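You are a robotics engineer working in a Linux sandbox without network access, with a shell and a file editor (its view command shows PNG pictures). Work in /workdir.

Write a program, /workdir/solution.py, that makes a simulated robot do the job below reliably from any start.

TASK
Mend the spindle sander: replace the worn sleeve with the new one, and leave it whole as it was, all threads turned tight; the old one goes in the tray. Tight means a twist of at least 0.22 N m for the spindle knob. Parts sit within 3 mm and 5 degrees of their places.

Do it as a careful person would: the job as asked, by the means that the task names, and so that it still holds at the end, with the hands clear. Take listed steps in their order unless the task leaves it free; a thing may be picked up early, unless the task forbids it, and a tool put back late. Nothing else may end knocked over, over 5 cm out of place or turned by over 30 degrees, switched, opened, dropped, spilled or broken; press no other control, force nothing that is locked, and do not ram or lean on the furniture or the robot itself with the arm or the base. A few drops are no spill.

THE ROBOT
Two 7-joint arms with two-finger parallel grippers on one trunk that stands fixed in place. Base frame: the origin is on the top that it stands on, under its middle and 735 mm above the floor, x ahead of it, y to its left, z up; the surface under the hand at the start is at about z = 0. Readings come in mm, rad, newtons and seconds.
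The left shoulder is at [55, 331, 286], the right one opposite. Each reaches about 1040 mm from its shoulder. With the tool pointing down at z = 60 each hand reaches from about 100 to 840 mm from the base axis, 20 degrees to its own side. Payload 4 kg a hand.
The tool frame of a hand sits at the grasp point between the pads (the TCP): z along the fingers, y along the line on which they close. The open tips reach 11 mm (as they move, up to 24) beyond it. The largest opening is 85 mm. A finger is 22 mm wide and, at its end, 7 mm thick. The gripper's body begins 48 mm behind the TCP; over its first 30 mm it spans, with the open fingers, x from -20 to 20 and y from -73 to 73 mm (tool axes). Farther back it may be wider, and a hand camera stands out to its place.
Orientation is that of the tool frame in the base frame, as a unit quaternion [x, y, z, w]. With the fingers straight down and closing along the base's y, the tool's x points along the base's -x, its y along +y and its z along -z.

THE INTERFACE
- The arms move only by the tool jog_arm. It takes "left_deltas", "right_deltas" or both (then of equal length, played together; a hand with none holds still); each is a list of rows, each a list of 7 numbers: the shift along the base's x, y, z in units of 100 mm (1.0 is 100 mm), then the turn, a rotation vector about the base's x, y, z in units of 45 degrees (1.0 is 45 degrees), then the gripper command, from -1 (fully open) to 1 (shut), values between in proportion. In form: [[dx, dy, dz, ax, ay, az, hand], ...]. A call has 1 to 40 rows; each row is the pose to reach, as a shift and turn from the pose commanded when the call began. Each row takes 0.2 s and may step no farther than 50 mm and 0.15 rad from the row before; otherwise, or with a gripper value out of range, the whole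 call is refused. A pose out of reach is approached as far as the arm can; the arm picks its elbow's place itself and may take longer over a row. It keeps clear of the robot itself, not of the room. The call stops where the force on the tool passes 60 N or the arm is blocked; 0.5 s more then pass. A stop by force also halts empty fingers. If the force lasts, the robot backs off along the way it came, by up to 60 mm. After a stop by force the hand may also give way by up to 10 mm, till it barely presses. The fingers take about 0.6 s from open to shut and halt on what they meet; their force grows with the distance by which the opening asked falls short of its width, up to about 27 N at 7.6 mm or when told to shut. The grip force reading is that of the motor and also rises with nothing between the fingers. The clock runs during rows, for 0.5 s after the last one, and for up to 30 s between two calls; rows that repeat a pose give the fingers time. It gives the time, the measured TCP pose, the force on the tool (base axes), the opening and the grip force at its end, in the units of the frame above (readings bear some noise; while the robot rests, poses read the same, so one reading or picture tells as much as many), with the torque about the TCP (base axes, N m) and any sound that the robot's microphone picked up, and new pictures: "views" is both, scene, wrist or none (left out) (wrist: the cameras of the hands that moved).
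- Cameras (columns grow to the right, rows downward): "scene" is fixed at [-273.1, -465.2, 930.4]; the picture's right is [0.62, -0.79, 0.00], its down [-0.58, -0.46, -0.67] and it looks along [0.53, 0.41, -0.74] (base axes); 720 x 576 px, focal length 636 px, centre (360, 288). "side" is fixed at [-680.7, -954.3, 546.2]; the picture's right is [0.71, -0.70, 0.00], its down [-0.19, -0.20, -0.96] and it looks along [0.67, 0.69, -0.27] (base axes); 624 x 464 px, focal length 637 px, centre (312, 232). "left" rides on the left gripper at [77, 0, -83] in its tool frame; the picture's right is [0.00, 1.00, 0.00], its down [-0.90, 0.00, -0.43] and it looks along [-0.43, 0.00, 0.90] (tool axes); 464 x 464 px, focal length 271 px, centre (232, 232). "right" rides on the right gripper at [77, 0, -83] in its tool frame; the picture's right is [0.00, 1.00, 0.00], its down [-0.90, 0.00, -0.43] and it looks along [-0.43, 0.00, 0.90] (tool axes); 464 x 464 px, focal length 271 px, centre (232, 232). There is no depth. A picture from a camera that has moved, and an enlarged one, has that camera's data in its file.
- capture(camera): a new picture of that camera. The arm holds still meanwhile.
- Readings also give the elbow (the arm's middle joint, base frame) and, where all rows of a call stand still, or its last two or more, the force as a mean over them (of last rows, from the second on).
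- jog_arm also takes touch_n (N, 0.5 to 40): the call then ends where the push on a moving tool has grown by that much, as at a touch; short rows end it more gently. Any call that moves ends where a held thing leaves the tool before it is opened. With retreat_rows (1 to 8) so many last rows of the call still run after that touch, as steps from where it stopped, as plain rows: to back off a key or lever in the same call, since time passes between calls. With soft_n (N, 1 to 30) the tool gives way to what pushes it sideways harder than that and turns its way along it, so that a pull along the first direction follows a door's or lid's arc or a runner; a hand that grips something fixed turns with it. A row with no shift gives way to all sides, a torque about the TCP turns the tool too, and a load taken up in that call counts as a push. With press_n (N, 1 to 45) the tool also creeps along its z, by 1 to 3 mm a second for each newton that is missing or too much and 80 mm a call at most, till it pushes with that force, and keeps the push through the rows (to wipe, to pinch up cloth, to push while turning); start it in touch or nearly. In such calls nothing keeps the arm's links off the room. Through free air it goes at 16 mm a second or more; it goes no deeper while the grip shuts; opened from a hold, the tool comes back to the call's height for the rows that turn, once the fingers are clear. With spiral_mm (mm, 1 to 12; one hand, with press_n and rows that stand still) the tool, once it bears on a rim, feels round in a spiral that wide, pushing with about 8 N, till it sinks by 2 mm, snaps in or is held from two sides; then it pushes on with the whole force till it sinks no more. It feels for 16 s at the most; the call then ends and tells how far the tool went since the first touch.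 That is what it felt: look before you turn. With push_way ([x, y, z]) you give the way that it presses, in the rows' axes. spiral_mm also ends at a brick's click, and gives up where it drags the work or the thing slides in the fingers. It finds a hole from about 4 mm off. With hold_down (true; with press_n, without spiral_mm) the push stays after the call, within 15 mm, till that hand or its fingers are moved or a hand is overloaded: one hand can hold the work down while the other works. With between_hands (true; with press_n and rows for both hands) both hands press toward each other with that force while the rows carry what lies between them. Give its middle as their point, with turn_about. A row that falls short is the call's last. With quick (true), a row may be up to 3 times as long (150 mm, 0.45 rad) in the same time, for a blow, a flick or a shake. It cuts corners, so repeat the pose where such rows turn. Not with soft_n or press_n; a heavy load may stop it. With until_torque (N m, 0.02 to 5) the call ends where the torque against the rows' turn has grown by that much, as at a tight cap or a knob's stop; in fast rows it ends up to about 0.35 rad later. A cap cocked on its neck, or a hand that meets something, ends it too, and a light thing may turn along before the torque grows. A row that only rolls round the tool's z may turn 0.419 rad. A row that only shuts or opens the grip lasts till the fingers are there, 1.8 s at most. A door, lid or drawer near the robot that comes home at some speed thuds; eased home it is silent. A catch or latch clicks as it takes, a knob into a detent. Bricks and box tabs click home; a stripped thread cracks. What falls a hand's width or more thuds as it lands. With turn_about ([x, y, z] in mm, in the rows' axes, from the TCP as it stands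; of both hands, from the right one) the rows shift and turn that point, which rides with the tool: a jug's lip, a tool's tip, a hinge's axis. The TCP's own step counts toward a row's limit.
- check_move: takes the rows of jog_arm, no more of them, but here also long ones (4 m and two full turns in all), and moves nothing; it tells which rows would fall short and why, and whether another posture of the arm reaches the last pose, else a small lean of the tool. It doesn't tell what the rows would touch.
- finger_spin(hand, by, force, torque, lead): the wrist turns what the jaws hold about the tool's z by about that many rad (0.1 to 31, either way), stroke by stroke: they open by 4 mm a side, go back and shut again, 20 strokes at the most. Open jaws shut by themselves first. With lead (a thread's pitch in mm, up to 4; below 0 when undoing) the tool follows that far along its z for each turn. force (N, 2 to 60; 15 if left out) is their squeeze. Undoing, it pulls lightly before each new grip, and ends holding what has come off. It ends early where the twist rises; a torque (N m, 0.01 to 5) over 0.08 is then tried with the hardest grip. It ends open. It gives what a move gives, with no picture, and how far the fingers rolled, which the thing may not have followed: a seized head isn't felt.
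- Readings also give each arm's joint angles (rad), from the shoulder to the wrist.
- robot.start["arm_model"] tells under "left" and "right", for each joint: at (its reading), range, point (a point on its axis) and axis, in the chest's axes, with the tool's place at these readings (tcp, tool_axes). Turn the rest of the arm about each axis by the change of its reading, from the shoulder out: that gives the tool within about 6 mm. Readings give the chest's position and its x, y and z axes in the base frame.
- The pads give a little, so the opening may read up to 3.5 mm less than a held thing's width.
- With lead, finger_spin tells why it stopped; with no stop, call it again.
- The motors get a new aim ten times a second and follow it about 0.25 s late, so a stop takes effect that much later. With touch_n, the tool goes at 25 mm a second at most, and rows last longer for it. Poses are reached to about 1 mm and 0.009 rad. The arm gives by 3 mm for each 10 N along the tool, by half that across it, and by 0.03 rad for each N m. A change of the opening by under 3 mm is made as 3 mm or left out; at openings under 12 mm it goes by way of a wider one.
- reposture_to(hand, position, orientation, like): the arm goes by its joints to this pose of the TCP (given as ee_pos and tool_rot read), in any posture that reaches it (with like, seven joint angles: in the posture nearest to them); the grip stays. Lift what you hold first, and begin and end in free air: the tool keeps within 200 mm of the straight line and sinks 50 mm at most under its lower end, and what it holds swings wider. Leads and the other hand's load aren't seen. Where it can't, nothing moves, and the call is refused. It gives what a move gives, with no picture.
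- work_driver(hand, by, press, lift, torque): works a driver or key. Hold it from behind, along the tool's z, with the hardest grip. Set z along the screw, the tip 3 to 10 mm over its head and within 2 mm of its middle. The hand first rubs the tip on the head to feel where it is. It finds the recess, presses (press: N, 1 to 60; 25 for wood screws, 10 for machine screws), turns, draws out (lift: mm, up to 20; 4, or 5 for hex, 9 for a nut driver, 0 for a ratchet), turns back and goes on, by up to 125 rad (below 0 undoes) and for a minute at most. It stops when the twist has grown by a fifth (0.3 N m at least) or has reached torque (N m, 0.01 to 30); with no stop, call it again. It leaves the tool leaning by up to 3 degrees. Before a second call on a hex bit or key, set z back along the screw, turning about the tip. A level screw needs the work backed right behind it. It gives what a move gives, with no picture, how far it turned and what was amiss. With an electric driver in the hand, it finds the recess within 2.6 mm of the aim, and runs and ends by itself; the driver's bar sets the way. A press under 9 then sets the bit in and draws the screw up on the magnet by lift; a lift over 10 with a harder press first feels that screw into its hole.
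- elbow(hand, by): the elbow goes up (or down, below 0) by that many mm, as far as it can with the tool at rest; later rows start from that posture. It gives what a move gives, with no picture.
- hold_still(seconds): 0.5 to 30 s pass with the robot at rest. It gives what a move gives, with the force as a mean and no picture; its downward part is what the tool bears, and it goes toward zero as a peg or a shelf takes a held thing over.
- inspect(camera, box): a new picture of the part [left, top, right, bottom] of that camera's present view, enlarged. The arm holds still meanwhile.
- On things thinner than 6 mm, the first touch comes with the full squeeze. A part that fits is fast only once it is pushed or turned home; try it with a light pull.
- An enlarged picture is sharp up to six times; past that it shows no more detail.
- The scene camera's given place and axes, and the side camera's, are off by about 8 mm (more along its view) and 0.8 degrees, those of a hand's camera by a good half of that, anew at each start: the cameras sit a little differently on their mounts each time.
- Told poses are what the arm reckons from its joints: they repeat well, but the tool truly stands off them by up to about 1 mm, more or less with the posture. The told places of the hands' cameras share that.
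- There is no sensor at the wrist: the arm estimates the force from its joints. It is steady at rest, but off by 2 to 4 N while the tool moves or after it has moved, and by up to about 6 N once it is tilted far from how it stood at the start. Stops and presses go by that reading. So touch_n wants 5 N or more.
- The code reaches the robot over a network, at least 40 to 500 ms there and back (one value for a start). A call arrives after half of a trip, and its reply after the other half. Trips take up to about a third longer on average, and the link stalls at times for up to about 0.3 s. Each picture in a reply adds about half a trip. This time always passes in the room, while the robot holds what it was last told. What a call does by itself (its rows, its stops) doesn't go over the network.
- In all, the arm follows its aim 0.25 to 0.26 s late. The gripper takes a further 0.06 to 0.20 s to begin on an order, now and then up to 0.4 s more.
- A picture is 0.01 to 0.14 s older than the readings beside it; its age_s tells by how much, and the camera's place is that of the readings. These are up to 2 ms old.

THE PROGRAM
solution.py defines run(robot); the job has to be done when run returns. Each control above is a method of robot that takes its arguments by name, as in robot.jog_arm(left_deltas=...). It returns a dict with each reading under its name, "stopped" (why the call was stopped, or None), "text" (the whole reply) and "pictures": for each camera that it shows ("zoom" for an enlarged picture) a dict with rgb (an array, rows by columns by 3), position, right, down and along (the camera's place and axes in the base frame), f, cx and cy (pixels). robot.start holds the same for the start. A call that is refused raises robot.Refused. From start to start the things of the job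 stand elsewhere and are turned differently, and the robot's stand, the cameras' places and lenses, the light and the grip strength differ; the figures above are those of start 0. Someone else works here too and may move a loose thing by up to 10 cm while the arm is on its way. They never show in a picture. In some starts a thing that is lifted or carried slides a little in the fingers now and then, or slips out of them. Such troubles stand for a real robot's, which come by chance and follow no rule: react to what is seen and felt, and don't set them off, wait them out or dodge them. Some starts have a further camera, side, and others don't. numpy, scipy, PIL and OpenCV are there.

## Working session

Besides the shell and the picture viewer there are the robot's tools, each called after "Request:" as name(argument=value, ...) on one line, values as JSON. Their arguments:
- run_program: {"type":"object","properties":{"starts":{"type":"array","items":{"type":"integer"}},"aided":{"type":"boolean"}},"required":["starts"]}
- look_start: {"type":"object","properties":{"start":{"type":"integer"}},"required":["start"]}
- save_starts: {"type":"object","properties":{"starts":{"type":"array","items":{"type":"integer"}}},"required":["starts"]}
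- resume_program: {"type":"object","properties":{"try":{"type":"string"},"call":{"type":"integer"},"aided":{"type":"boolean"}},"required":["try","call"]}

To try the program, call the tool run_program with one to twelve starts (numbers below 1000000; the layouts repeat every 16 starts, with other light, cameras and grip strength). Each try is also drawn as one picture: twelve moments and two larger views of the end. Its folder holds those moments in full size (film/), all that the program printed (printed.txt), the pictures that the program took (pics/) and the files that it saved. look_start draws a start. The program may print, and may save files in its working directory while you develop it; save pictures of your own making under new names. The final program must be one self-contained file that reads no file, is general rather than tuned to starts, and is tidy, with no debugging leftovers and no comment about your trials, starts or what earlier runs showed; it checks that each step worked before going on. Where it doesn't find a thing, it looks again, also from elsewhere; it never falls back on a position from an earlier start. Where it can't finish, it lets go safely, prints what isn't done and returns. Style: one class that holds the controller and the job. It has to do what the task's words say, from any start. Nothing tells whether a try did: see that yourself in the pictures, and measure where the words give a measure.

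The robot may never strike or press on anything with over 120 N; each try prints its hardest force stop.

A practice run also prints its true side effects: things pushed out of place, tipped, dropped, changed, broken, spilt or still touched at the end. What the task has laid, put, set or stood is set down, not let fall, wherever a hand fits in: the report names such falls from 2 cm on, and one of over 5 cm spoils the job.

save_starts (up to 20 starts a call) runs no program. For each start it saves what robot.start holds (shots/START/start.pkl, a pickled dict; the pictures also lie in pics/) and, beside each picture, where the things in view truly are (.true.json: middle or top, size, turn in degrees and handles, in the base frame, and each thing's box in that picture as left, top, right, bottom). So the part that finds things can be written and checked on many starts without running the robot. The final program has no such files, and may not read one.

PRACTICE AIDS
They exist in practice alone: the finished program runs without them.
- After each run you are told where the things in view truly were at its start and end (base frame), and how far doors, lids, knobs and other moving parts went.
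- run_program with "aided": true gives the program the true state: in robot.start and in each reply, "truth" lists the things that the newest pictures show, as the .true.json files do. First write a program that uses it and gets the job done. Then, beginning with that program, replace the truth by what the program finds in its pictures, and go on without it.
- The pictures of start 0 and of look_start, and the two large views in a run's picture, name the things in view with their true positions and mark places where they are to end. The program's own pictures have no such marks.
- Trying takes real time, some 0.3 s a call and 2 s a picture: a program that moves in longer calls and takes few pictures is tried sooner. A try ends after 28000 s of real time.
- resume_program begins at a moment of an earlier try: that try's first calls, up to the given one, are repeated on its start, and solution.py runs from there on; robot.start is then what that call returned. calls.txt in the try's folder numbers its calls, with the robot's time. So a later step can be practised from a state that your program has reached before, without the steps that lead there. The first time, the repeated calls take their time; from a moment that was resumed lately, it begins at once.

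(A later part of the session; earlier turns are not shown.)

```bash
cd /workdir; ls; wc -l dev/*.py; ls runs | tail -30; cat dev/geo.py dev/shapes.py dev/consts.py
```

```text
dev
devlib.py
e1.py
e10.py
e11.py
e12.py
e2.py
e3.py
e4.py
e5.py
e6.py
e7.py
e8.py
e9.py
kin.py
mk.sh
mont.py
pics
runs
shots
solution.py
start0
summ.py
t1.py
t2.py
    9 dev/consts.py
    7 dev/d1.py
    9 dev/d2.py
  149 dev/geo.py
  322 dev/job.py
   49 dev/m1.py
   28 dev/m2.py
   73 dev/mock.py
  231 dev/motion.py
   57 dev/shapes.py
   20 dev/tri.py
  104 dev/truthdev.py
 1058 total
008_start2
008_start3
008_start4
008_start5
008_start6
008_start7
008_start8
008_start9
010_start0
011_start0
012_start0
013_start0
014_start0
015_start0
015_start2
015_start3
016_start0
017_start0
018_start20
018_start21
018_start22
018_start23
018_start24
018_start25
018_start26
018_start27
018_start28
018_start29
018_start30
018_start33
import itertools

import cv2
import numpy as np
from scipy.spatial.transform import Rotation

UP = np.array([0.0, 0.0, 1.0])
DOWN = np.diag([-1.0, 1.0, -1.0])


def rotation(vector):
    return cv2.Rodrigues(np.asarray(vector, float))[0]


def turn_between(a, b):
    """The rotation vector that takes the orientation of pose a to that of pose b."""
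    return Rotation.from_matrix(b[:3, :3] @ a[:3, :3].T).as_rotvec()


def frame(origin=(0, 0, 0), yaw=0.0, axes=np.eye(3)):
    pose = np.eye(4)
    pose[:3, :3] = rotation(UP * np.radians(yaw)) @ axes
    pose[:3, 3] = origin
    return pose


def mapped(pose, points):
    return np.asarray(points, float) @ pose[:3, :3].T + pose[:3, 3]


def local(pose, points):
    return (np.asarray(points, float) - pose[:3, 3]) @ pose[:3, :3]


def shifted(pose, shift):
    return frame(shift) @ pose


def turned(pose, vector, pivot):
    return frame(pivot, axes=rotation(vector)) @ frame(-np.asarray(pivot, float)) @ pose


def heading(pose):
    return np.degrees(np.arctan2(pose[1, 0], pose[0, 0]))


def tilt(pose):
    return np.degrees(np.arccos(np.clip(pose[2, 2], -1, 1)))


def circle(radius, corners=40, lobe=0.0, centre=(0, 0), arc=(0, 360)):
    angle = np.radians(np.linspace(*arc, corners, endpoint=arc[1] - arc[0] < 360))
    return np.c_[np.cos(angle), np.sin(angle)] * (radius + lobe * np.cos(5 * angle))[:, None] + centre


def rectangle(x0, x1, y0, y1):
    return np.array([[x0, y0], [x1, y0], [x1, y1], [x0, y1]], float)


def block(x0, x1, y0, y1, z0, z1):
    """A solid is (round, pose, half sizes): a box, or a cylinder along its z."""
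    low, high = np.array([x0, y0, z0], float), np.array([x1, y1, z1], float)
    return False, frame((low + high) / 2), np.abs(high - low) / 2


def rod(radius, start, end):
    start, end = np.array(start, float), np.array(end, float)
    length = np.linalg.norm(end - start)
    z = (end - start) / length
    x = np.cross(z, np.eye(3)[np.argmin(np.abs(z))])
    x /= np.linalg.norm(x)
    return True, frame((start + end) / 2, axes=np.c_[x, np.cross(z, x), z]), np.array([radius, radius, length / 2])


def post(radius, z0, z1, x=0.0, y=0.0):
    return rod(radius, (x, y, z0), (x, y, z1))


def placed(pose, solids):
    return [(is_round, pose @ own, half) for is_round, own, half in solids]


def distance(solid, points):
    is_round, pose, half = solid
    p = np.abs(local(pose, points))
    gap = np.stack([np.hypot(p[..., 0], p[..., 1]), p[..., 2]], -1) - half[1:] if is_round else p - half
    return np.linalg.norm(np.maximum(gap, 0), axis=-1) + np.minimum(gap.max(-1), 0)


def hides(solid, points, eye, grow=0.0):
    """Which of the points lie behind the solid, seen from the eye."""
    is_round, pose, half = solid
    half = half + grow
    start = local(pose, eye)
    ray = local(pose, points) - start + 1e-9
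    a, b = (-half - start) / ray, (half - start) / ray
    enter, leave = np.minimum(a, b).max(-1), np.maximum(a, b).min(-1)
    if is_round:
        square = (ray[..., :2] ** 2).sum(-1)
        middle = -(ray[..., :2] @ start[:2]) / square
        chord = middle ** 2 - (start[:2] @ start[:2] - half[0] ** 2) / square
        root = np.sqrt(np.maximum(chord, 0))
        enter, leave = np.maximum(enter, middle - root), np.minimum(leave, middle + root)
    return (enter < leave) & (enter < 1) & (leave > 0)


def skin(solids, step):
    """Points that cover the surface of the solids."""
    points = []
    for is_round, pose, half in solids:
        grid = np.stack(np.meshgrid(*[np.linspace(-1, 1, int(2 * h / step) + 2) for h in half]), -1).reshape(-1, 3)
        grid = grid[np.abs(grid).max(1) > 0.999]
        if is_round:
            grid[:, :2] *= (np.abs(grid[:, :2]).max(1) / (np.hypot(*grid[:, :2].T) + 1e-9))[:, None]
        points.append(mapped(pose, grid * half))
    return np.vstack(points)


def edges(outline, z0, z1, step=3.0, hole=False):
    """Samples on the edges of an upright prism; a row is point, tangent and the normals of the two faces."""
    corner = np.c_[outline, np.zeros(len(outline))]
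    side = np.roll(corner, -1, 0) - corner
    length = np.linalg.norm(side, axis=1)
    along = side / length[:, None]
    normal = np.cross(along, UP) * (-1 if hole else 1)
    rows = []
    for i in range(len(corner)):
        count = max(1, round(length[i] / step))
        for share in (np.arange(count) + 0.5) / count:
            point = corner[i] + share * side[i]
            rows.append([point + UP * z1, along[i], UP, UP if hole else normal[i]])
            rows.append([point + UP * z0, along[i], -UP, -UP if hole else normal[i]])
        count = 0 if hole else int((z1 - z0) / step)
        for share in (np.arange(count) + 0.5) / max(count, 1):
            rows.append([corner[i] + UP * (z0 + share * (z1 - z0)), UP, normal[i - 1], normal[i]])
    return np.array(rows)


def project(view, camera, points):
    p = local(camera, points)
    return p[..., :2] / np.maximum(p[..., 2:], 1.0) * view["f"] + view["centre"]


def sample(image, pixels):
    flat = pixels.reshape(-1, 2).astype(np.float32)
    count = len(flat)
    grid = np.resize(flat, (count // 1000 + 1, 1000, 2))
    values = cv2.remap(image, grid, None, cv2.INTER_LINEAR, borderMode=cv2.BORDER_REPLICATE)
    return values.reshape(-1, *image.shape[2:])[:count].reshape(*pixels.shape[:-1], *image.shape[2:])


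def ring(radius, bore, height):
    return {"solids": [post(radius, 0, height)], "radius": radius, "height": height,
            "edges": [np.vstack([edges(circle(radius), 0, height), edges(circle(bore, 24), 0, height, hole=True)])]}


def hand_solids(opening):
    """The gripper in its tool frame; the first seven solids are those that its camera can see."""
    half, tip = opening / 2, tip_reach(opening)
    fingers = [block(-x, x, side * (half + y0), side * (half + y1), tip - z0, tip - z1) for side in (-1, 1)
               for x, y0, y1, z0, z1 in ((11, 0, 7, 38, 0), (11, 7, 13, 38, 5), (19, 1, 33, 66, 38))]
    return fingers + [block(-19, 19, -72, 72, -98, -48), post(39, -200, -92), block(-56, -30, -19, 19, -116, -74),
                      block(58, 98, -14, 14, -122, -76), block(36, 84, -46, 46, -162, -136)]


def tip_reach(opening):
    return 24 - 57 * (1 - np.sqrt(1 - ((opening / 2 - 6) / 57) ** 2))


# Each thing has its own frame, with z up from its foot. The sander's is on the bench under the spindle,
# with x toward the guard's pins. "grip" is the TCP's height over the foot and the width between the pads.
PLATE, PLATE_TOP, DRUM_TOP, SPINDLE_TOP, PIN_TOP, PINS, TRAY_FLOOR = 105.0, 32.0, 112.0, 144.0, 52.0, 66.0, 6.0
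BENCH = (-228.0, 256.0, -620.0, 520.0)
PITCH = 1.5
BOARD = frame((-96, 0, 0), axes=rotation((0, -np.radians(59), 0)))
THINGS = {
    "sander": {
        "solids": [block(-PLATE, PLATE, -PLATE, PLATE, 0, PLATE_TOP), post(18.5, PLATE_TOP, DRUM_TOP),
                   post(6, DRUM_TOP, SPINDLE_TOP), post(26, PLATE_TOP, 36), block(PINS - 3, PINS + 3, -15, 15, 0, PIN_TOP),
                   block(*BENCH, -60, 0), block(BENCH[1], 600, -2000, 2000, -60, 2000)],
        "edges": [edges(rectangle(-PLATE, PLATE, -PLATE, PLATE), PLATE_TOP - 1, PLATE_TOP, 5)]},
    "guard": {
        "solids": [block(-66, 6, -25, 25, 132, 137), block(-6, 6, -25, 25, 24, 132), block(-24, 24, -25, 25, 0, 24),
                   post(25, 132, 137, x=-66)],
        "edges": [edges(np.vstack([[[6, -25], [6, 25]], circle(25, 13, centre=(-66, 0), arc=(90, 270))]), 132, 137),
                  edges(rectangle(-6, 6, -25, 25), 24, 132), edges(rectangle(-24, 24, -25, 25), 0, 24)],
        "grip": (118, 50), "seat": (PINS, 0, PLATE_TOP), "radius": 35, "height": 137},
    "knob": {
        "solids": [post(20, 12, 26), post(11, 0, 12)],
        "edges": [edges(circle(17.5, 60, lobe=3), 12, 25), edges(circle(11, 24), 0, 12)],
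        "grip": (31, 38), "seat": (0, 0, 134), "radius": 20, "height": 26},
    "collar": {**ring(13, 6.5, 14), "grip": (25.3, 26), "seat": (0, 0, 120)},
    "washer": {**ring(23, 6.5, 8), "grip": (22.7, 46), "seat": (0, 0, 112)},
    "worn sleeve": {**ring(21.5, 19, 74), "grip": (69, 42), "seat": (0, 0, 36)},
    "new sleeve": {**ring(21.5, 19, 74), "grip": (69, 42), "seat": (0, 0, 36)},
    "tray": {
        "solids": [block(-75, 75, -60, 60, 0, TRAY_FLOOR), block(-75, -69, -60, 60, 0, 35), block(69, 75, -60, 60, 0, 35),
                   block(-75, 75, -60, -54, 0, 35), block(-75, 75, 54, 60, 0, 35)],
        "edges": [np.vstack([edges(rectangle(-75, 75, -60, 60), 0, 35, 4),
                             edges(rectangle(-69, 69, -54, 54), 0, 35, 4, hole=True)])]},
    "leaflet": {
        "solids": placed(BOARD, [block(0, 309, -210, 210, -12, 0)]) + [block(-10, 96, -210, 210, 0, 130)],
        "edges": []},
}
STAND = [post(54, 0, 50, x=10), post(45, 50, 100, x=10), block(-125, 72, -30, 30, 88, 122),
         rod(22, (-15, 0, 115), (-175, 0, 900)), post(52, 0, 200, 60, 330), post(52, 0, 200, 60, -330)]
SHOULDER = np.array([60.0, -330.0, 286.0])
WRIST, STRETCH = 310.0, (278.0, 715.0)
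JOINT_MARGIN = np.array([0.2, 0.2, 0.2, 0.09, 0.2, 0.1, 0.25])
LINK_RADIUS = 48.0
MARGIN, ROOMY = 12.0, 25.0
ROW_TURN, ROW_JOINT, ROLL_RATE = 0.13, 0.16, 0.2
PLAY = 19.0
TIGHT = 0.45
OFFSETS = [(0, 0), (0, 0), (2, 0), (-2, 0), (0, 2), (0, -2)]
```

```bash
cd /workdir; cat dev/motion.py
```

```text
class SanderMender:
    """Changes the sanding sleeve with the right hand, guided by that hand's camera.

    A step that goes amiss but can be tried again raises InterruptedError; one that can't, RuntimeError.
    """

    def __init__(self, robot):
        self.robot = robot
        self.reading = robot.start
        self.aim = {hand: self.tool(hand) for hand in ("left", "right")}
        self.opening = {hand: 85.0 for hand in self.aim}
        camera = robot.start["pictures"]["right"]
        axes = np.c_[camera["right"], camera["down"], camera["along"]]
        self.mount = np.linalg.inv(self.tool()) @ frame(camera["position"], axes=Rotation.from_matrix(axes).as_matrix())
        self.place = {}
        self.fitted = {"guard", "knob", "collar", "washer", "worn sleeve"}
        self.held = None
        self.in_hand = None

    # ------------------------------------------------------------------ the arms

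    def tool(self, hand="right"):
        return frame(self.reading[hand + "_ee_pos"], axes=Rotation.from_quat(self.reading[hand + "_tool_rot"]).as_matrix())

    def kinematics(self, hand, angles):
        """The tool's pose, and each joint's point and axis, at these joint angles."""
        model = self.robot.start["arm_model"][hand]
        chain = frame(self.robot.start["chest position"], axes=np.transpose(self.robot.start["chest axes"]))
        points, axes = [], []
        for point, axis, change in zip(np.array(model["point"]), np.array(model["axis"]), np.subtract(angles, model["at"])):
            points.append(mapped(chain, point))
            axes.append(chain[:3, :3] @ axis)
            link = np.eye(4)
            link[:3, :3] = rotation(axis * change)
            link[:3, 3] = point - link[:3, :3] @ point
            chain = chain @ link
        return chain @ frame(model["tcp"], axes=np.transpose(model["tool_axes"])), np.array(points), np.array(axes)

    def follow(self, hand, path):
        """The joint angles and joint points that the arm will take along the path; None if it can't."""
        low, high = np.transpose(self.robot.start["arm_model"][hand]["range"])
        angles = np.array(self.reading[hand + "_joint angles"], float)
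        low, high = np.minimum(low + JOINT_MARGIN, angles - 0.02), np.maximum(high - JOINT_MARGIN, angles + 0.02)
        pose, points, axes = self.kinematics(hand, angles)
        postures, joints = [], []
        for goal in path:
            for _ in range(4):
                miss = np.r_[(goal[:3, 3] - pose[:3, 3]) / 1000, turn_between(pose, goal)]
                if np.abs(miss).max() < 0.002:
                    break
                jacobian = np.hstack([np.cross(axes, pose[:3, 3] - points) / 1000, axes]).T
                angles = angles + jacobian.T @ np.linalg.solve(jacobian @ jacobian.T + 1e-5 * np.eye(6), miss)
                pose, points, axes = self.kinematics(hand, angles)
            else:
                return None
            if np.any(angles < low) or np.any(angles > high):
                return None
            postures.append(angles)
            joints.append(points)
        return np.array(postures), np.array(joints)

    def obstacles(self, hand="right", skip=()):
        other = "left" if hand == "right" else "right"
        points = self.kinematics(other, self.reading[other + "_joint angles"])[1]
        solids = STAND + [rod(60, points[a], points[b]) for a, b in ((0, 1), (1, 3), (3, 5), (5, 6))]
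        solids += placed(self.tool(other), [block(-60, 100, -75, 75, -170, 24)])
        for name, pose in self.place.items():
            if name not in skip:
                solids += placed(pose, THINGS[name]["solids"])
        return solids

    def hand_points(self, opening=None, load=True):
        if opening is None:
            opening = THINGS[self.held]["grip"][1] + 2 if self.held else self.reading["right_width"]
        solids = hand_solids(opening)
        if self.held and load:
            solids += placed(self.in_hand, THINGS[self.held]["solids"])
        return skin(solids, 16)

    @staticmethod
    def gaps(points, solids):
        """For each set of points its least distance from the solids, up to ROOMY."""
        gap = np.full(len(points), ROOMY)
        middle = points.mean(1)
        spread = np.linalg.norm(points - middle[:, None], axis=-1).max(1)
        for solid in solids:
            near = distance(solid, middle) - spread < gap
            if near.any():
                gap[near] = np.minimum(gap[near], distance(solid, points[near]).min(1))
        return gap

    def arm_gap(self, joints, solids):
        share = np.linspace(0, 1, 8)[:, None, None]
        links = [joints[:, a] + share * (joints[:, b] - joints[:, a]) for a, b in ((2, 3), (3, 5), (5, 6))]
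        points = np.concatenate(links).reshape(-1, 3)
        return min(distance(solid, points).min() for solid in solids) - LINK_RADIUS

    @staticmethod
    def line(start, end, step=30.0, long_way=False):
        """Poses on the straight way from start to end; the roll round the vertical may go the long way."""
        swings, yaws = [], []
        for pose in (start, end):
            axis = np.cross(UP, -pose[:3, 2])
            swings.append(axis / np.sinc(np.arccos(np.clip(-pose[2, 2], -1, 1)) / np.pi))
            yaws.append(heading(rotation(-swings[-1]) @ pose[:3, :3] @ DOWN))
        roll = (yaws[1] - yaws[0] + 180) % 360 - 180
        roll -= np.copysign(360, roll) * long_way
        shift, swing = end[:3, 3] - start[:3, 3], swings[1] - swings[0]
        count = int(max(np.linalg.norm(shift) / step, np.hypot(np.linalg.norm(swing), np.radians(roll)) / ROW_TURN)) + 1
        return [frame(start[:3, 3] + shift * s, axes=rotation(swings[0] + swing * s) @ rotation(UP * np.radians(yaws[0] + roll * s)) @ DOWN)
                for s in np.arange(1, count + 1) / count]

    def rows(self, path, hand):
        """As many of the poses as one call can take, as its rows."""
        aim, grip = self.aim[hand], float(np.clip(1 - 2 * self.opening[hand] / 85, -1, 1))
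        rows, last, before = [], np.zeros(3), aim
        for pose in path[:40]:
            turn = turn_between(aim, pose)
            turn = min(turn, turn * (1 - 2 * np.pi / max(np.linalg.norm(turn), 1e-6)), key=lambda t: np.linalg.norm(t - last))
            if rows and np.linalg.norm(turn - last) > np.linalg.norm(turn_between(before, pose)) + 0.01:
                break
            rows.append([*((pose[:3, 3] - aim[:3, 3]) / 100).tolist(), *(turn / (np.pi / 4)).tolist(), grip])
            last, before = turn, pose
        return rows

    def play(self, path, hand="right", bound=False, **options):
        """Moves along the path and tells whether it was stopped. Bound is a hand that bears on something."""
        while path:
            rows = self.rows(path, hand)
            self.reading = self.robot.jog_arm(**{hand + "_deltas": rows}, **options)
            stopped = self.reading["stopped"] or "out of reach" in self.reading["text"]
            self.aim[hand] = path[len(rows) - 1] if bound and not stopped else self.tool(hand)
            path = [] if stopped else path[len(rows):]
        if self.held and self.reading["right_width"] < THINGS[self.held]["grip"][1] / 2:
            name, self.held = self.held, None
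            self.last_seen = (self.tool() @ self.in_hand)[:3, 3]
            raise InterruptedError(f"the {name} left the fingers")
        return bool(stopped)

    def set_opening(self, opening, bound=False):
        self.opening["right"] = opening
        self.play([self.aim["right"]] * 2, bound=bound)

    def route(self, goal, hand="right", opening=None, then=()):
        """A clear path to the goal, straight or over the top of things, from which 'then' can follow; or None."""
        start, solids, points = self.aim[hand], self.obstacles(hand), self.hand_points(opening)
        step = 25.0 if self.held else 38.0

        def gap(path):
            return self.gaps(np.array([mapped(pose, points) for pose in path]), solids).min()

        def ways(long_way):
            straight = self.line(start, goal, step, long_way)
            if gap(straight) >= ROOMY * 0.8:
                yield straight
            for vias in ([], [frame((220, 20, 0), -100, DOWN)]):
                for height in max(start[2, 3], goal[2, 3]) + np.array([0, 15, 35, 60, 90, 130, 180, 240, 300]):
                    tops = [shifted(pose, UP * (height - pose[2, 3])) for pose in [start] + vias + [goal]]
                    cross = self.line(tops[0], tops[1], step, long_way)
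                    cross += self.line(tops[1], tops[2], step) if vias else []
                    rise, sink = self.line(start, tops[0], step), self.line(tops[-1], goal, step)
                    if gap(cross) >= min(MARGIN, ends[1] - 1) and gap(rise) > min(ends[0] - 1, 3) and gap(sink) > 3:
                        rise, sink = rise + rise[-1:], cross[-1:] + sink
                        yield rise * bool(height > start[2, 3] + 2) + cross + sink * bool(height > goal[2, 3] + 2)
                        break

        ends = gap([start]), max(gap([goal]), MARGIN / 2)
        for path in itertools.chain(ways(False), ways(True)):
            track = self.follow(hand, path + list(then))
            if track is None or self.arm_gap(track[1], solids) < min(5, self.arm_gap(track[1][:1], solids)):
                continue
            paced = []
            moves = np.abs(np.diff(track[0], axis=0, prepend=[self.reading[hand + "_joint angles"]])).max(1)
            for before, pose, move in zip([start] + path, path, moves):
                length = np.linalg.norm(pose[:3, 3] - before[:3, 3]) + 1e-3
                paced += self.line(before, pose, length * ROW_JOINT / move) if move > ROW_JOINT else [pose]
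            return paced
        return None

    def raise_elbow(self, hand="right", allowed=0.0):
        """Swings the elbow back to the top when it has strayed sideways by more than allowed."""
        points = self.kinematics(hand, self.reading[hand + "_joint angles"])[1]
        sideways = np.cross(points[5] - points[1], UP)
        if abs((points[3] - points[1]) @ sideways) > (25 + allowed) * np.linalg.norm(sideways):
            self.reading = self.robot.elbow(hand=hand, by=300)
            self.aim[hand] = self.tool(hand)

    def travel(self, goals, hand="right", opening=None, drop=0.0):
        """Goes to the first of the goals that can be reached, with room to sink by drop from it, and returns it."""
        if hand == "right":
            self.raise_elbow(allowed=90)
        for goal in goals[:24]:
            then = self.line(goal, shifted(goal, -UP * drop)) if drop else []
            path = self.route(goal, hand, opening, then)
            if path is None:
                continue
            if opening is not None:
                self.opening[hand] = opening
            if self.play(path + path[-1:], hand):
                raise InterruptedError("the arm was stopped on its way")
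            return goal
        raise InterruptedError("no clear way was found")

    def nudge(self, goal):
        self.play(self.line(self.aim["right"], goal, 15) + [goal])

    def rise(self, height):
        aim = self.aim["right"]
        self.play(self.line(aim, shifted(aim, UP * height), 12))

    def sink(self, goal, careful=(), touch=7.0):
        """Feels its way straight down to the goal, slowly near the careful heights. Tells whether it touched."""
        height, path = self.aim["right"][2, 3], []
        while height > goal[2, 3]:
            slow = any(-5 < height - mark < 9 for mark in careful)
            height = max(height - (2 if slow else 5), goal[2, 3])
            path.append(shifted(goal, UP * (height - goal[2, 3])))
        return self.play(path or [goal], touch_n=touch)

    def ranked(self, options, opening=None, skip=(), load=False):
        """The tool poses of (cost, pose) options at which the hand has room, the best first."""
        points, solids = self.hand_points(opening, load), self.obstacles(skip=skip)
        poses = np.array([pose for _, pose in options])
        clouds = points @ poses[:, :3, :3].transpose(0, 2, 1) + poses[:, None, :3, 3]
        stretch = np.linalg.norm(poses[:, :3, 3] - WRIST * poses[:, :3, 2] - SHOULDER, axis=1)
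        fits = (self.gaps(clouds + 3 * UP, solids) > 2.5) & (stretch > STRETCH[0]) & (stretch < STRETCH[1])
        room = self.gaps(clouds + ROOMY * 0.8 * UP, solids) + self.gaps(clouds + 10 * UP, solids)
        costs = np.array([cost for cost, _ in options]) - 2 * room + np.maximum(STRETCH[0] + 30 - stretch, 0)
        return [poses[i] for i in np.argsort(costs) if fits[i]]
```

```bash
cd /workdir; cat dev/job.py
```

```text
    # ------------------------------------------------------------------ handling

    def seat(self, name):
        return self.place["sander"] @ frame(THINGS[name]["seat"])

    def roll_cost(self, pose):
        """Rolls near the middle of the wrist's range are the cheapest."""
        yaw = heading(pose[:3, :3] @ DOWN) - heading(self.place["sander"])
        return abs((yaw + 90 + 180) % 360 - 180) / 12

    def grasps(self, name, leans=None):
        """The (cost, tool pose) of the ways to take a standing thing."""
        height = THINGS[name]["grip"][0]
        yaws = {"guard": [0], "knob": range(0, 360, 36)}.get(name, range(0, 360, 15))
        leans = leans or ((0, 15, -15, 28, -28) if "sleeve" in name else (0,))
        options = []
        for yaw in yaws:
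            for lean in leans:
                pose = self.place[name] @ frame(UP * height, yaw, DOWN @ rotation((0, np.radians(lean), 0)))
                options.append((abs(lean) + self.roll_cost(pose), pose))
        return options

    def reach_for(self, name):
        """Brings the open fingers round the thing."""
        opening = THINGS[name]["grip"][1] + PLAY
        for _ in range(5):
            if name not in self.place:
                self.search(name)
            before = self.place[name]
            hover = THINGS[name]["height"] - THINGS[name]["grip"][0] + 50
            if name in self.fitted:
                hover = max(hover, SPINDLE_TOP + 45 - before[2, 3] - THINGS[name]["grip"][0])
            options = self.grasps(name)
            if name == "worn sleeve":
                options = self.toward_tray(options)
            goals = [shifted(pose, UP * hover) for pose in self.ranked(options, opening, skip=[name])]
            grasp = shifted(self.travel(goals, opening=opening, drop=hover), -UP * hover)
            if name == "knob":
                self.raise_elbow(allowed=10)
            if not self.confirm(name):
                continue
            grasp = self.place[name] @ np.linalg.inv(before) @ grasp
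            if np.linalg.norm(self.place[name][:3, 3] - before[:3, 3]) > 8:
                continue
            self.nudge(shifted(grasp, UP * hover))
            if not self.sink(grasp) and self.between_fingers(name):
                return
            self.rise(grasp[2, 3] + hover - self.aim["right"][2, 3])
        raise InterruptedError(f"the fingers didn't get round the {name}")

    def close_on(self, name):
        self.set_opening(0, bound=True)
        if abs(self.reading["right_width"] - THINGS[name]["grip"][1]) > 4:
            raise InterruptedError(f"the fingers didn't close on the {name}")

    def take(self, name):
        self.reach_for(name)
        fitted = name in self.fitted
        if fitted and name == "knob":
            self.unscrew()
        else:
            self.close_on(name)
        pose = self.place.pop(name)
        self.held, self.in_hand = name, np.linalg.inv(self.tool()) @ pose
        self.in_hand[1, 3] = 0.0
        self.fitted.discard(name)
        clear = (PIN_TOP if name == "guard" else SPINDLE_TOP) if fitted else pose[2, 3] + 10
        self.rise(clear + 15 - pose[2, 3])

    def carry_over(self, options, hover):
        """Brings the held thing over the first of the (cost, pose) places that the hand can serve."""
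        self.gauge()
        grip = np.linalg.inv(self.in_hand)
        goals = self.ranked([(cost + self.roll_cost(pose @ grip), pose @ grip) for cost, pose in options])
        goal = self.travel([shifted(pose, UP * hover) for pose in goals], drop=hover + 3)
        return shifted(goal, -UP * hover) @ self.in_hand

    def lower_onto(self, target, entry=None):
        """Lowers the held thing toward the target pose until it touches. Tells how far above it that was."""
        self.gauge()
        goal = target @ np.linalg.inv(self.in_hand)
        self.nudge(shifted(goal, UP * (self.aim["right"][2, 3] - goal[2, 3])))
        careful = [goal[2, 3]] + ([] if entry is None else [goal[2, 3] + entry - target[2, 3]])
        self.sink(shifted(goal, -8 * UP), careful)
        return self.tool()[2, 3] - goal[2, 3]

    def let_go(self, target):
        name, self.held = self.held, None
        self.place[name] = target
        self.set_opening(THINGS[name]["grip"][1] + PLAY, bound=True)
        top = max(target[2, 3] + THINGS[name]["height"], SPINDLE_TOP * (name in self.fitted))
        self.rise(top + 50 - self.aim["right"][2, 3])

    def support(self, points):
        """The height of what lies under these points."""
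        height = np.where(np.abs(local(self.place["sander"], points)[..., :2]).max(-1) < PLATE, PLATE_TOP, 0.0)
        if "tray" in self.place:
            inside = (np.abs(local(self.place["tray"], points)[..., :2]) < (69, 54)).all(-1)
            height = np.where(inside, TRAY_FLOOR, height)
        return height

    def free_spots(self, name):
        """The (cost, pose) of places where the thing can wait out of the way."""
        sander, radius = self.place["sander"], THINGS[name]["radius"]
        grid = np.stack(np.meshgrid(np.arange(-120, 200, 15.0), np.arange(-255, 260, 15.0), [0]), -1).reshape(-1, 3)
        inset = PLATE - np.abs(grid[:, :2]).max(1)
        on_plate = (inset > radius + 12) & (name in ("knob", "collar"))
        spots = mapped(sander, grid[on_plate | (inset < -radius - 16)])
        spots[:, 2] = self.support(spots)
        spots = spots[np.linalg.norm((spots - SHOULDER)[:, :2], axis=1) > STRETCH[0]]
        solids = self.obstacles(skip=["sander"]) + placed(sander, THINGS["sander"]["solids"][1:5] + THINGS["sander"]["solids"][6:])
        gap = np.min([np.minimum(distance(solid, spots + 20 * UP), distance(solid, spots + 110 * UP)) for solid in solids], 0) - radius
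        costs = 0.3 * np.linalg.norm((spots - sander[:3, 3])[:, :2], axis=1) + 3 * np.maximum(45 - gap, 0)
        busy = [self.place[other][:3, 3] for other in ("new sleeve", "tray") if other in self.place and other not in self.fitted]
        busy += [sander[:3, 3]] * (name == "guard")
        options = []
        for spot, cost in zip(spots[gap > 12], costs[gap > 12]):
            for yaw in (0, -45, -90, -135) if name == "guard" else [0]:
                pose = frame(spot, heading(sander) + yaw)
                ends = mapped(pose, [(0, 0, 0), (-66, 0, 0)] if name == "guard" else [(0, 0, 0)])
                near = [np.linalg.norm((ends - point)[:, :2], axis=1).min() for point in busy]
                options.append((cost + np.maximum((175 if name == "guard" else 115) - np.array(near), 0).sum(), pose))
        options = sorted(options, key=lambda option: option[0])[:120 if name == "guard" else 25]
        return options if name == "guard" else self.any_way_round(options, 45)

    @staticmethod
    def any_way_round(options, step):
        return [(cost, pose @ frame(yaw=yaw)) for cost, pose in options for yaw in range(0, 360, step)]

    def set_aside(self, name):
        target = self.carry_over(self.free_spots(name), 25)
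        if abs(self.lower_onto(target)) > 4:
            raise InterruptedError(f"the {name} didn't come to rest")
        self.let_go(target)
        self.confirm(name)

    def tray_spots(self):
        spots = [(x, y, TRAY_FLOOR) for x in (-34, 0, 34) for y in (-20, 0, 20)]
        return [(np.linalg.norm(mapped(self.place["tray"], spot) - SHOULDER) / 10 + np.hypot(*spot[:2]) / 4,
                 self.place["tray"] @ frame(spot)) for spot in spots]

    def toward_tray(self, options):
        """Favours the grasps that lean so as to let the arm reach out to the tray."""
        outward = (self.place["tray"][:3, 3] - SHOULDER) * (1, 1, 0)
        far = np.linalg.norm(outward)
        wanted = np.clip((far - 500) / 310, 0, 0.48) * outward / far
        return [(self.roll_cost(pose) + 200 * np.linalg.norm(pose[:2, 2] - wanted[:2]), pose) for _, pose in options]

    def put_in_tray(self, name):
        for _ in range(4):
            if "tray" not in self.place:
                self.search("tray")
            tray = self.place["tray"]
            target = self.carry_over(self.any_way_round(self.tray_spots(), 15), 50)
            if self.confirm("tray") and np.linalg.norm(self.place["tray"][:3, 3] - tray[:3, 3]) < 6:
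                if abs(self.lower_onto(target, entry=35)) < 3.5:
                    self.let_go(target)
                    return
                self.rise(50)
        raise InterruptedError("the worn sleeve didn't come to rest in the tray")

    def fit(self, name):
        """Puts the held thing on the spindle or, the guard, on its pins."""
        seat = self.seat(name)
        clear = PIN_TOP if name == "guard" else SPINDLE_TOP
        entry = DRUM_TOP if "sleeve" in name else clear
        options = [(0, seat)] if name == "guard" else self.any_way_round([(0, seat)], 15)
        if name == "knob":
            return self.screw_on()
        target = self.carry_over(options, clear + 15 - seat[2, 3])
        for miss in OFFSETS:
            short = self.lower_onto(shifted(target, (*miss, 0)), entry)
            if abs(short) < 2.5:
                self.fitted.add(name)
                self.let_go(target)
                return
            self.rise(entry + 8 - target[2, 3] - short)
        raise InterruptedError(f"the {name} didn't go on")

    # ------------------------------------------------------------------ the knob

    def turn_path(self, start, degrees, rate, lead=0.0):
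        """Poses that turn the tool round the spindle, rising by lead for each turn to the left."""
        upright = start[2, 2] < -0.99998
        count = int(np.radians(abs(degrees)) / (rate if upright else min(rate, ROW_TURN))) + 1
        return [shifted(turned(start, UP * np.radians(angle), self.place["sander"][:3, 3]), UP * lead * angle / 360)
                for angle in degrees * np.arange(count + 1) / count]

    def free_turn(self, way):
        """How far the wrist can roll that way from here, in whole steps of the knob's lobes."""
        for degrees in range(288, 0, -36):
            track = self.follow("right", self.turn_path(self.aim["right"], way * degrees, 0.3))
            if track is not None and self.arm_gap(track[1], self.obstacles()) > 15:
                return way * degrees
        return 0

    def regrip(self, way):
        """Opens, rolls back against the way of the work (with none, to mid range) and takes the knob anew."""
        if self.opening["right"] == 0:
            self.set_opening(THINGS["knob"]["grip"][1] + PLAY, bound=True)
        knob = self.place["knob"]
        lobes = (heading(self.aim["right"][:3, :3] @ DOWN) - heading(knob) + 18) % 36 - 18
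        start = frame(knob[:3, 3] + UP * THINGS["knob"]["grip"][0], heading(self.aim["right"][:3, :3] @ DOWN) - lobes, DOWN)
        self.play(self.line(self.aim["right"], start))
        self.aim["right"] = self.tool()
        back = self.free_turn(-way) if way else 36 * round((self.free_turn(1) + self.free_turn(-1)) / 72)
        path = self.turn_path(start, back, ROLL_RATE)
        if self.play(path + path[-1:], bound=True):
            raise InterruptedError("the wrist was stopped")
        self.close_on("knob")

    def stroke(self, way, rate=ROLL_RATE, **options):
        """Turns the gripped knob as far as the wrist goes. Tells whether it was stopped."""
        start, degrees = self.aim["right"], self.free_turn(way)
        stopped = self.play(self.turn_path(start, degrees, rate, PITCH), bound=True, **options)
        if stopped:
            degrees = way * ((way * (heading(self.tool()) - heading(start)) + 20) % 360 - 20)
        self.place["knob"] = shifted(self.place["knob"], UP * PITCH * degrees / 360) @ frame(yaw=degrees)
        return stopped

    def on_thread(self):
        """Tries the gripped knob with a light pull."""
        start, height = self.aim["right"], self.tool()[2, 3]
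        self.play([shifted(start, 3 * UP)] * 2, bound=True)
        if self.tool()[2, 3] - height > 1.8:
            self.place["knob"] = shifted(self.place["knob"], UP * (self.tool()[2, 3] - height))
            return False
        self.play([start], bound=True)
        return True

    def unscrew(self):
        for _ in range(12):
            self.regrip(1)
            if self.stroke(1):
                raise InterruptedError("the knob was stopped")
            if not self.on_thread():
                return
        raise RuntimeError("the knob doesn't come off")

    def screw_on(self):
        top = shifted(self.seat("knob"), UP * (SPINDLE_TOP - 1 - self.seat("knob")[2, 3]))
        grip = np.linalg.inv(self.in_hand)
        options = self.any_way_round([(0, top)], 15)
        options = [(abs((heading((pose @ grip)[:3, :3] @ DOWN) + 180) % 360 - 180), pose) for _, pose in options]
        target = self.carry_over(options, 16)
        for miss in OFFSETS:
            if abs(self.lower_onto(shifted(target, (*miss, 0)))) < 2.5:
                self.place["knob"] = target
                self.play([shifted(self.aim["right"], -1.5 * UP)], bound=True)
                start = self.aim["right"]
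                self.stroke(-1)
                self.play([shifted(self.aim["right"], 1.5 * UP)], bound=True)
                if self.on_thread():
                    break
                del self.place["knob"]
            self.rise(10)
            self.travel([shifted(target @ np.linalg.inv(self.in_hand), 16 * UP)])
        else:
            raise InterruptedError("the knob didn't take the thread")
        self.held = None
        self.fitted.add("knob")
        self.run_down()

    def run_down(self):
        seat = self.seat("knob")
        for _ in range(14):
            left = self.place["knob"][2, 3] - seat[2, 3]
            self.regrip(-1)
            stopped = self.stroke(-1, ROLL_RATE / 2 if left < 2 else ROLL_RATE, until_torque=0.3)
            if stopped and self.place["knob"][2, 3] - seat[2, 3] < 1.2:
                break
        else:
            raise RuntimeError("the knob doesn't run down to its seat")
        self.regrip(0)
        stops = 0
        for _ in range(8):
            self.reading = self.robot.finger_spin(hand="right", by=1.2, force=20, lead=PITCH, torque=TIGHT)
            self.aim["right"], self.opening["right"] = self.tool(), self.reading["right_width"]
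            stops = stops + 1 if "torque asked" in (self.reading["stopped"] or "") else 0
            if stops == 2:
                self.place["knob"] = seat
                self.rise(45)
                return
        raise RuntimeError("the knob doesn't come tight")

    # ------------------------------------------------------------------ the job

    def move(self, name, put):
        """Takes the thing and puts it somewhere, beginning anew when that goes amiss."""
        for _ in range(6):
            try:
                if self.held != name:
                    self.take(name)
                return put(name)
            except InterruptedError as error:
                trouble = error
                self.recover(name)
        raise RuntimeError(trouble)

    def recover(self, name):
        if not self.held:
            self.set_opening(THINGS[name]["grip"][1] + PLAY)
        self.rise(40)
        self.raise_elbow()

    def park_left(self):
        spots = [(250, 600, 450), (300, 580, 430), (280, 520, 450), (250, 480, 430)]
        self.travel([frame(spot, yaw, DOWN) for spot in spots for yaw in (0, 40, -40, 80, -80, 180)], "left")

    def run(self):
        steps = [(name, self.set_aside) for name in ("guard", "knob", "collar", "washer")]
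        steps += [("worn sleeve", self.put_in_tray)]
        steps += [(name, self.fit) for name in ("new sleeve", "washer", "collar", "knob", "guard")]
        self.survey()
        for name, put in steps:
            self.move(name, put)
        self.rise(80)


def run(robot):
    SanderMender(robot).run()
```

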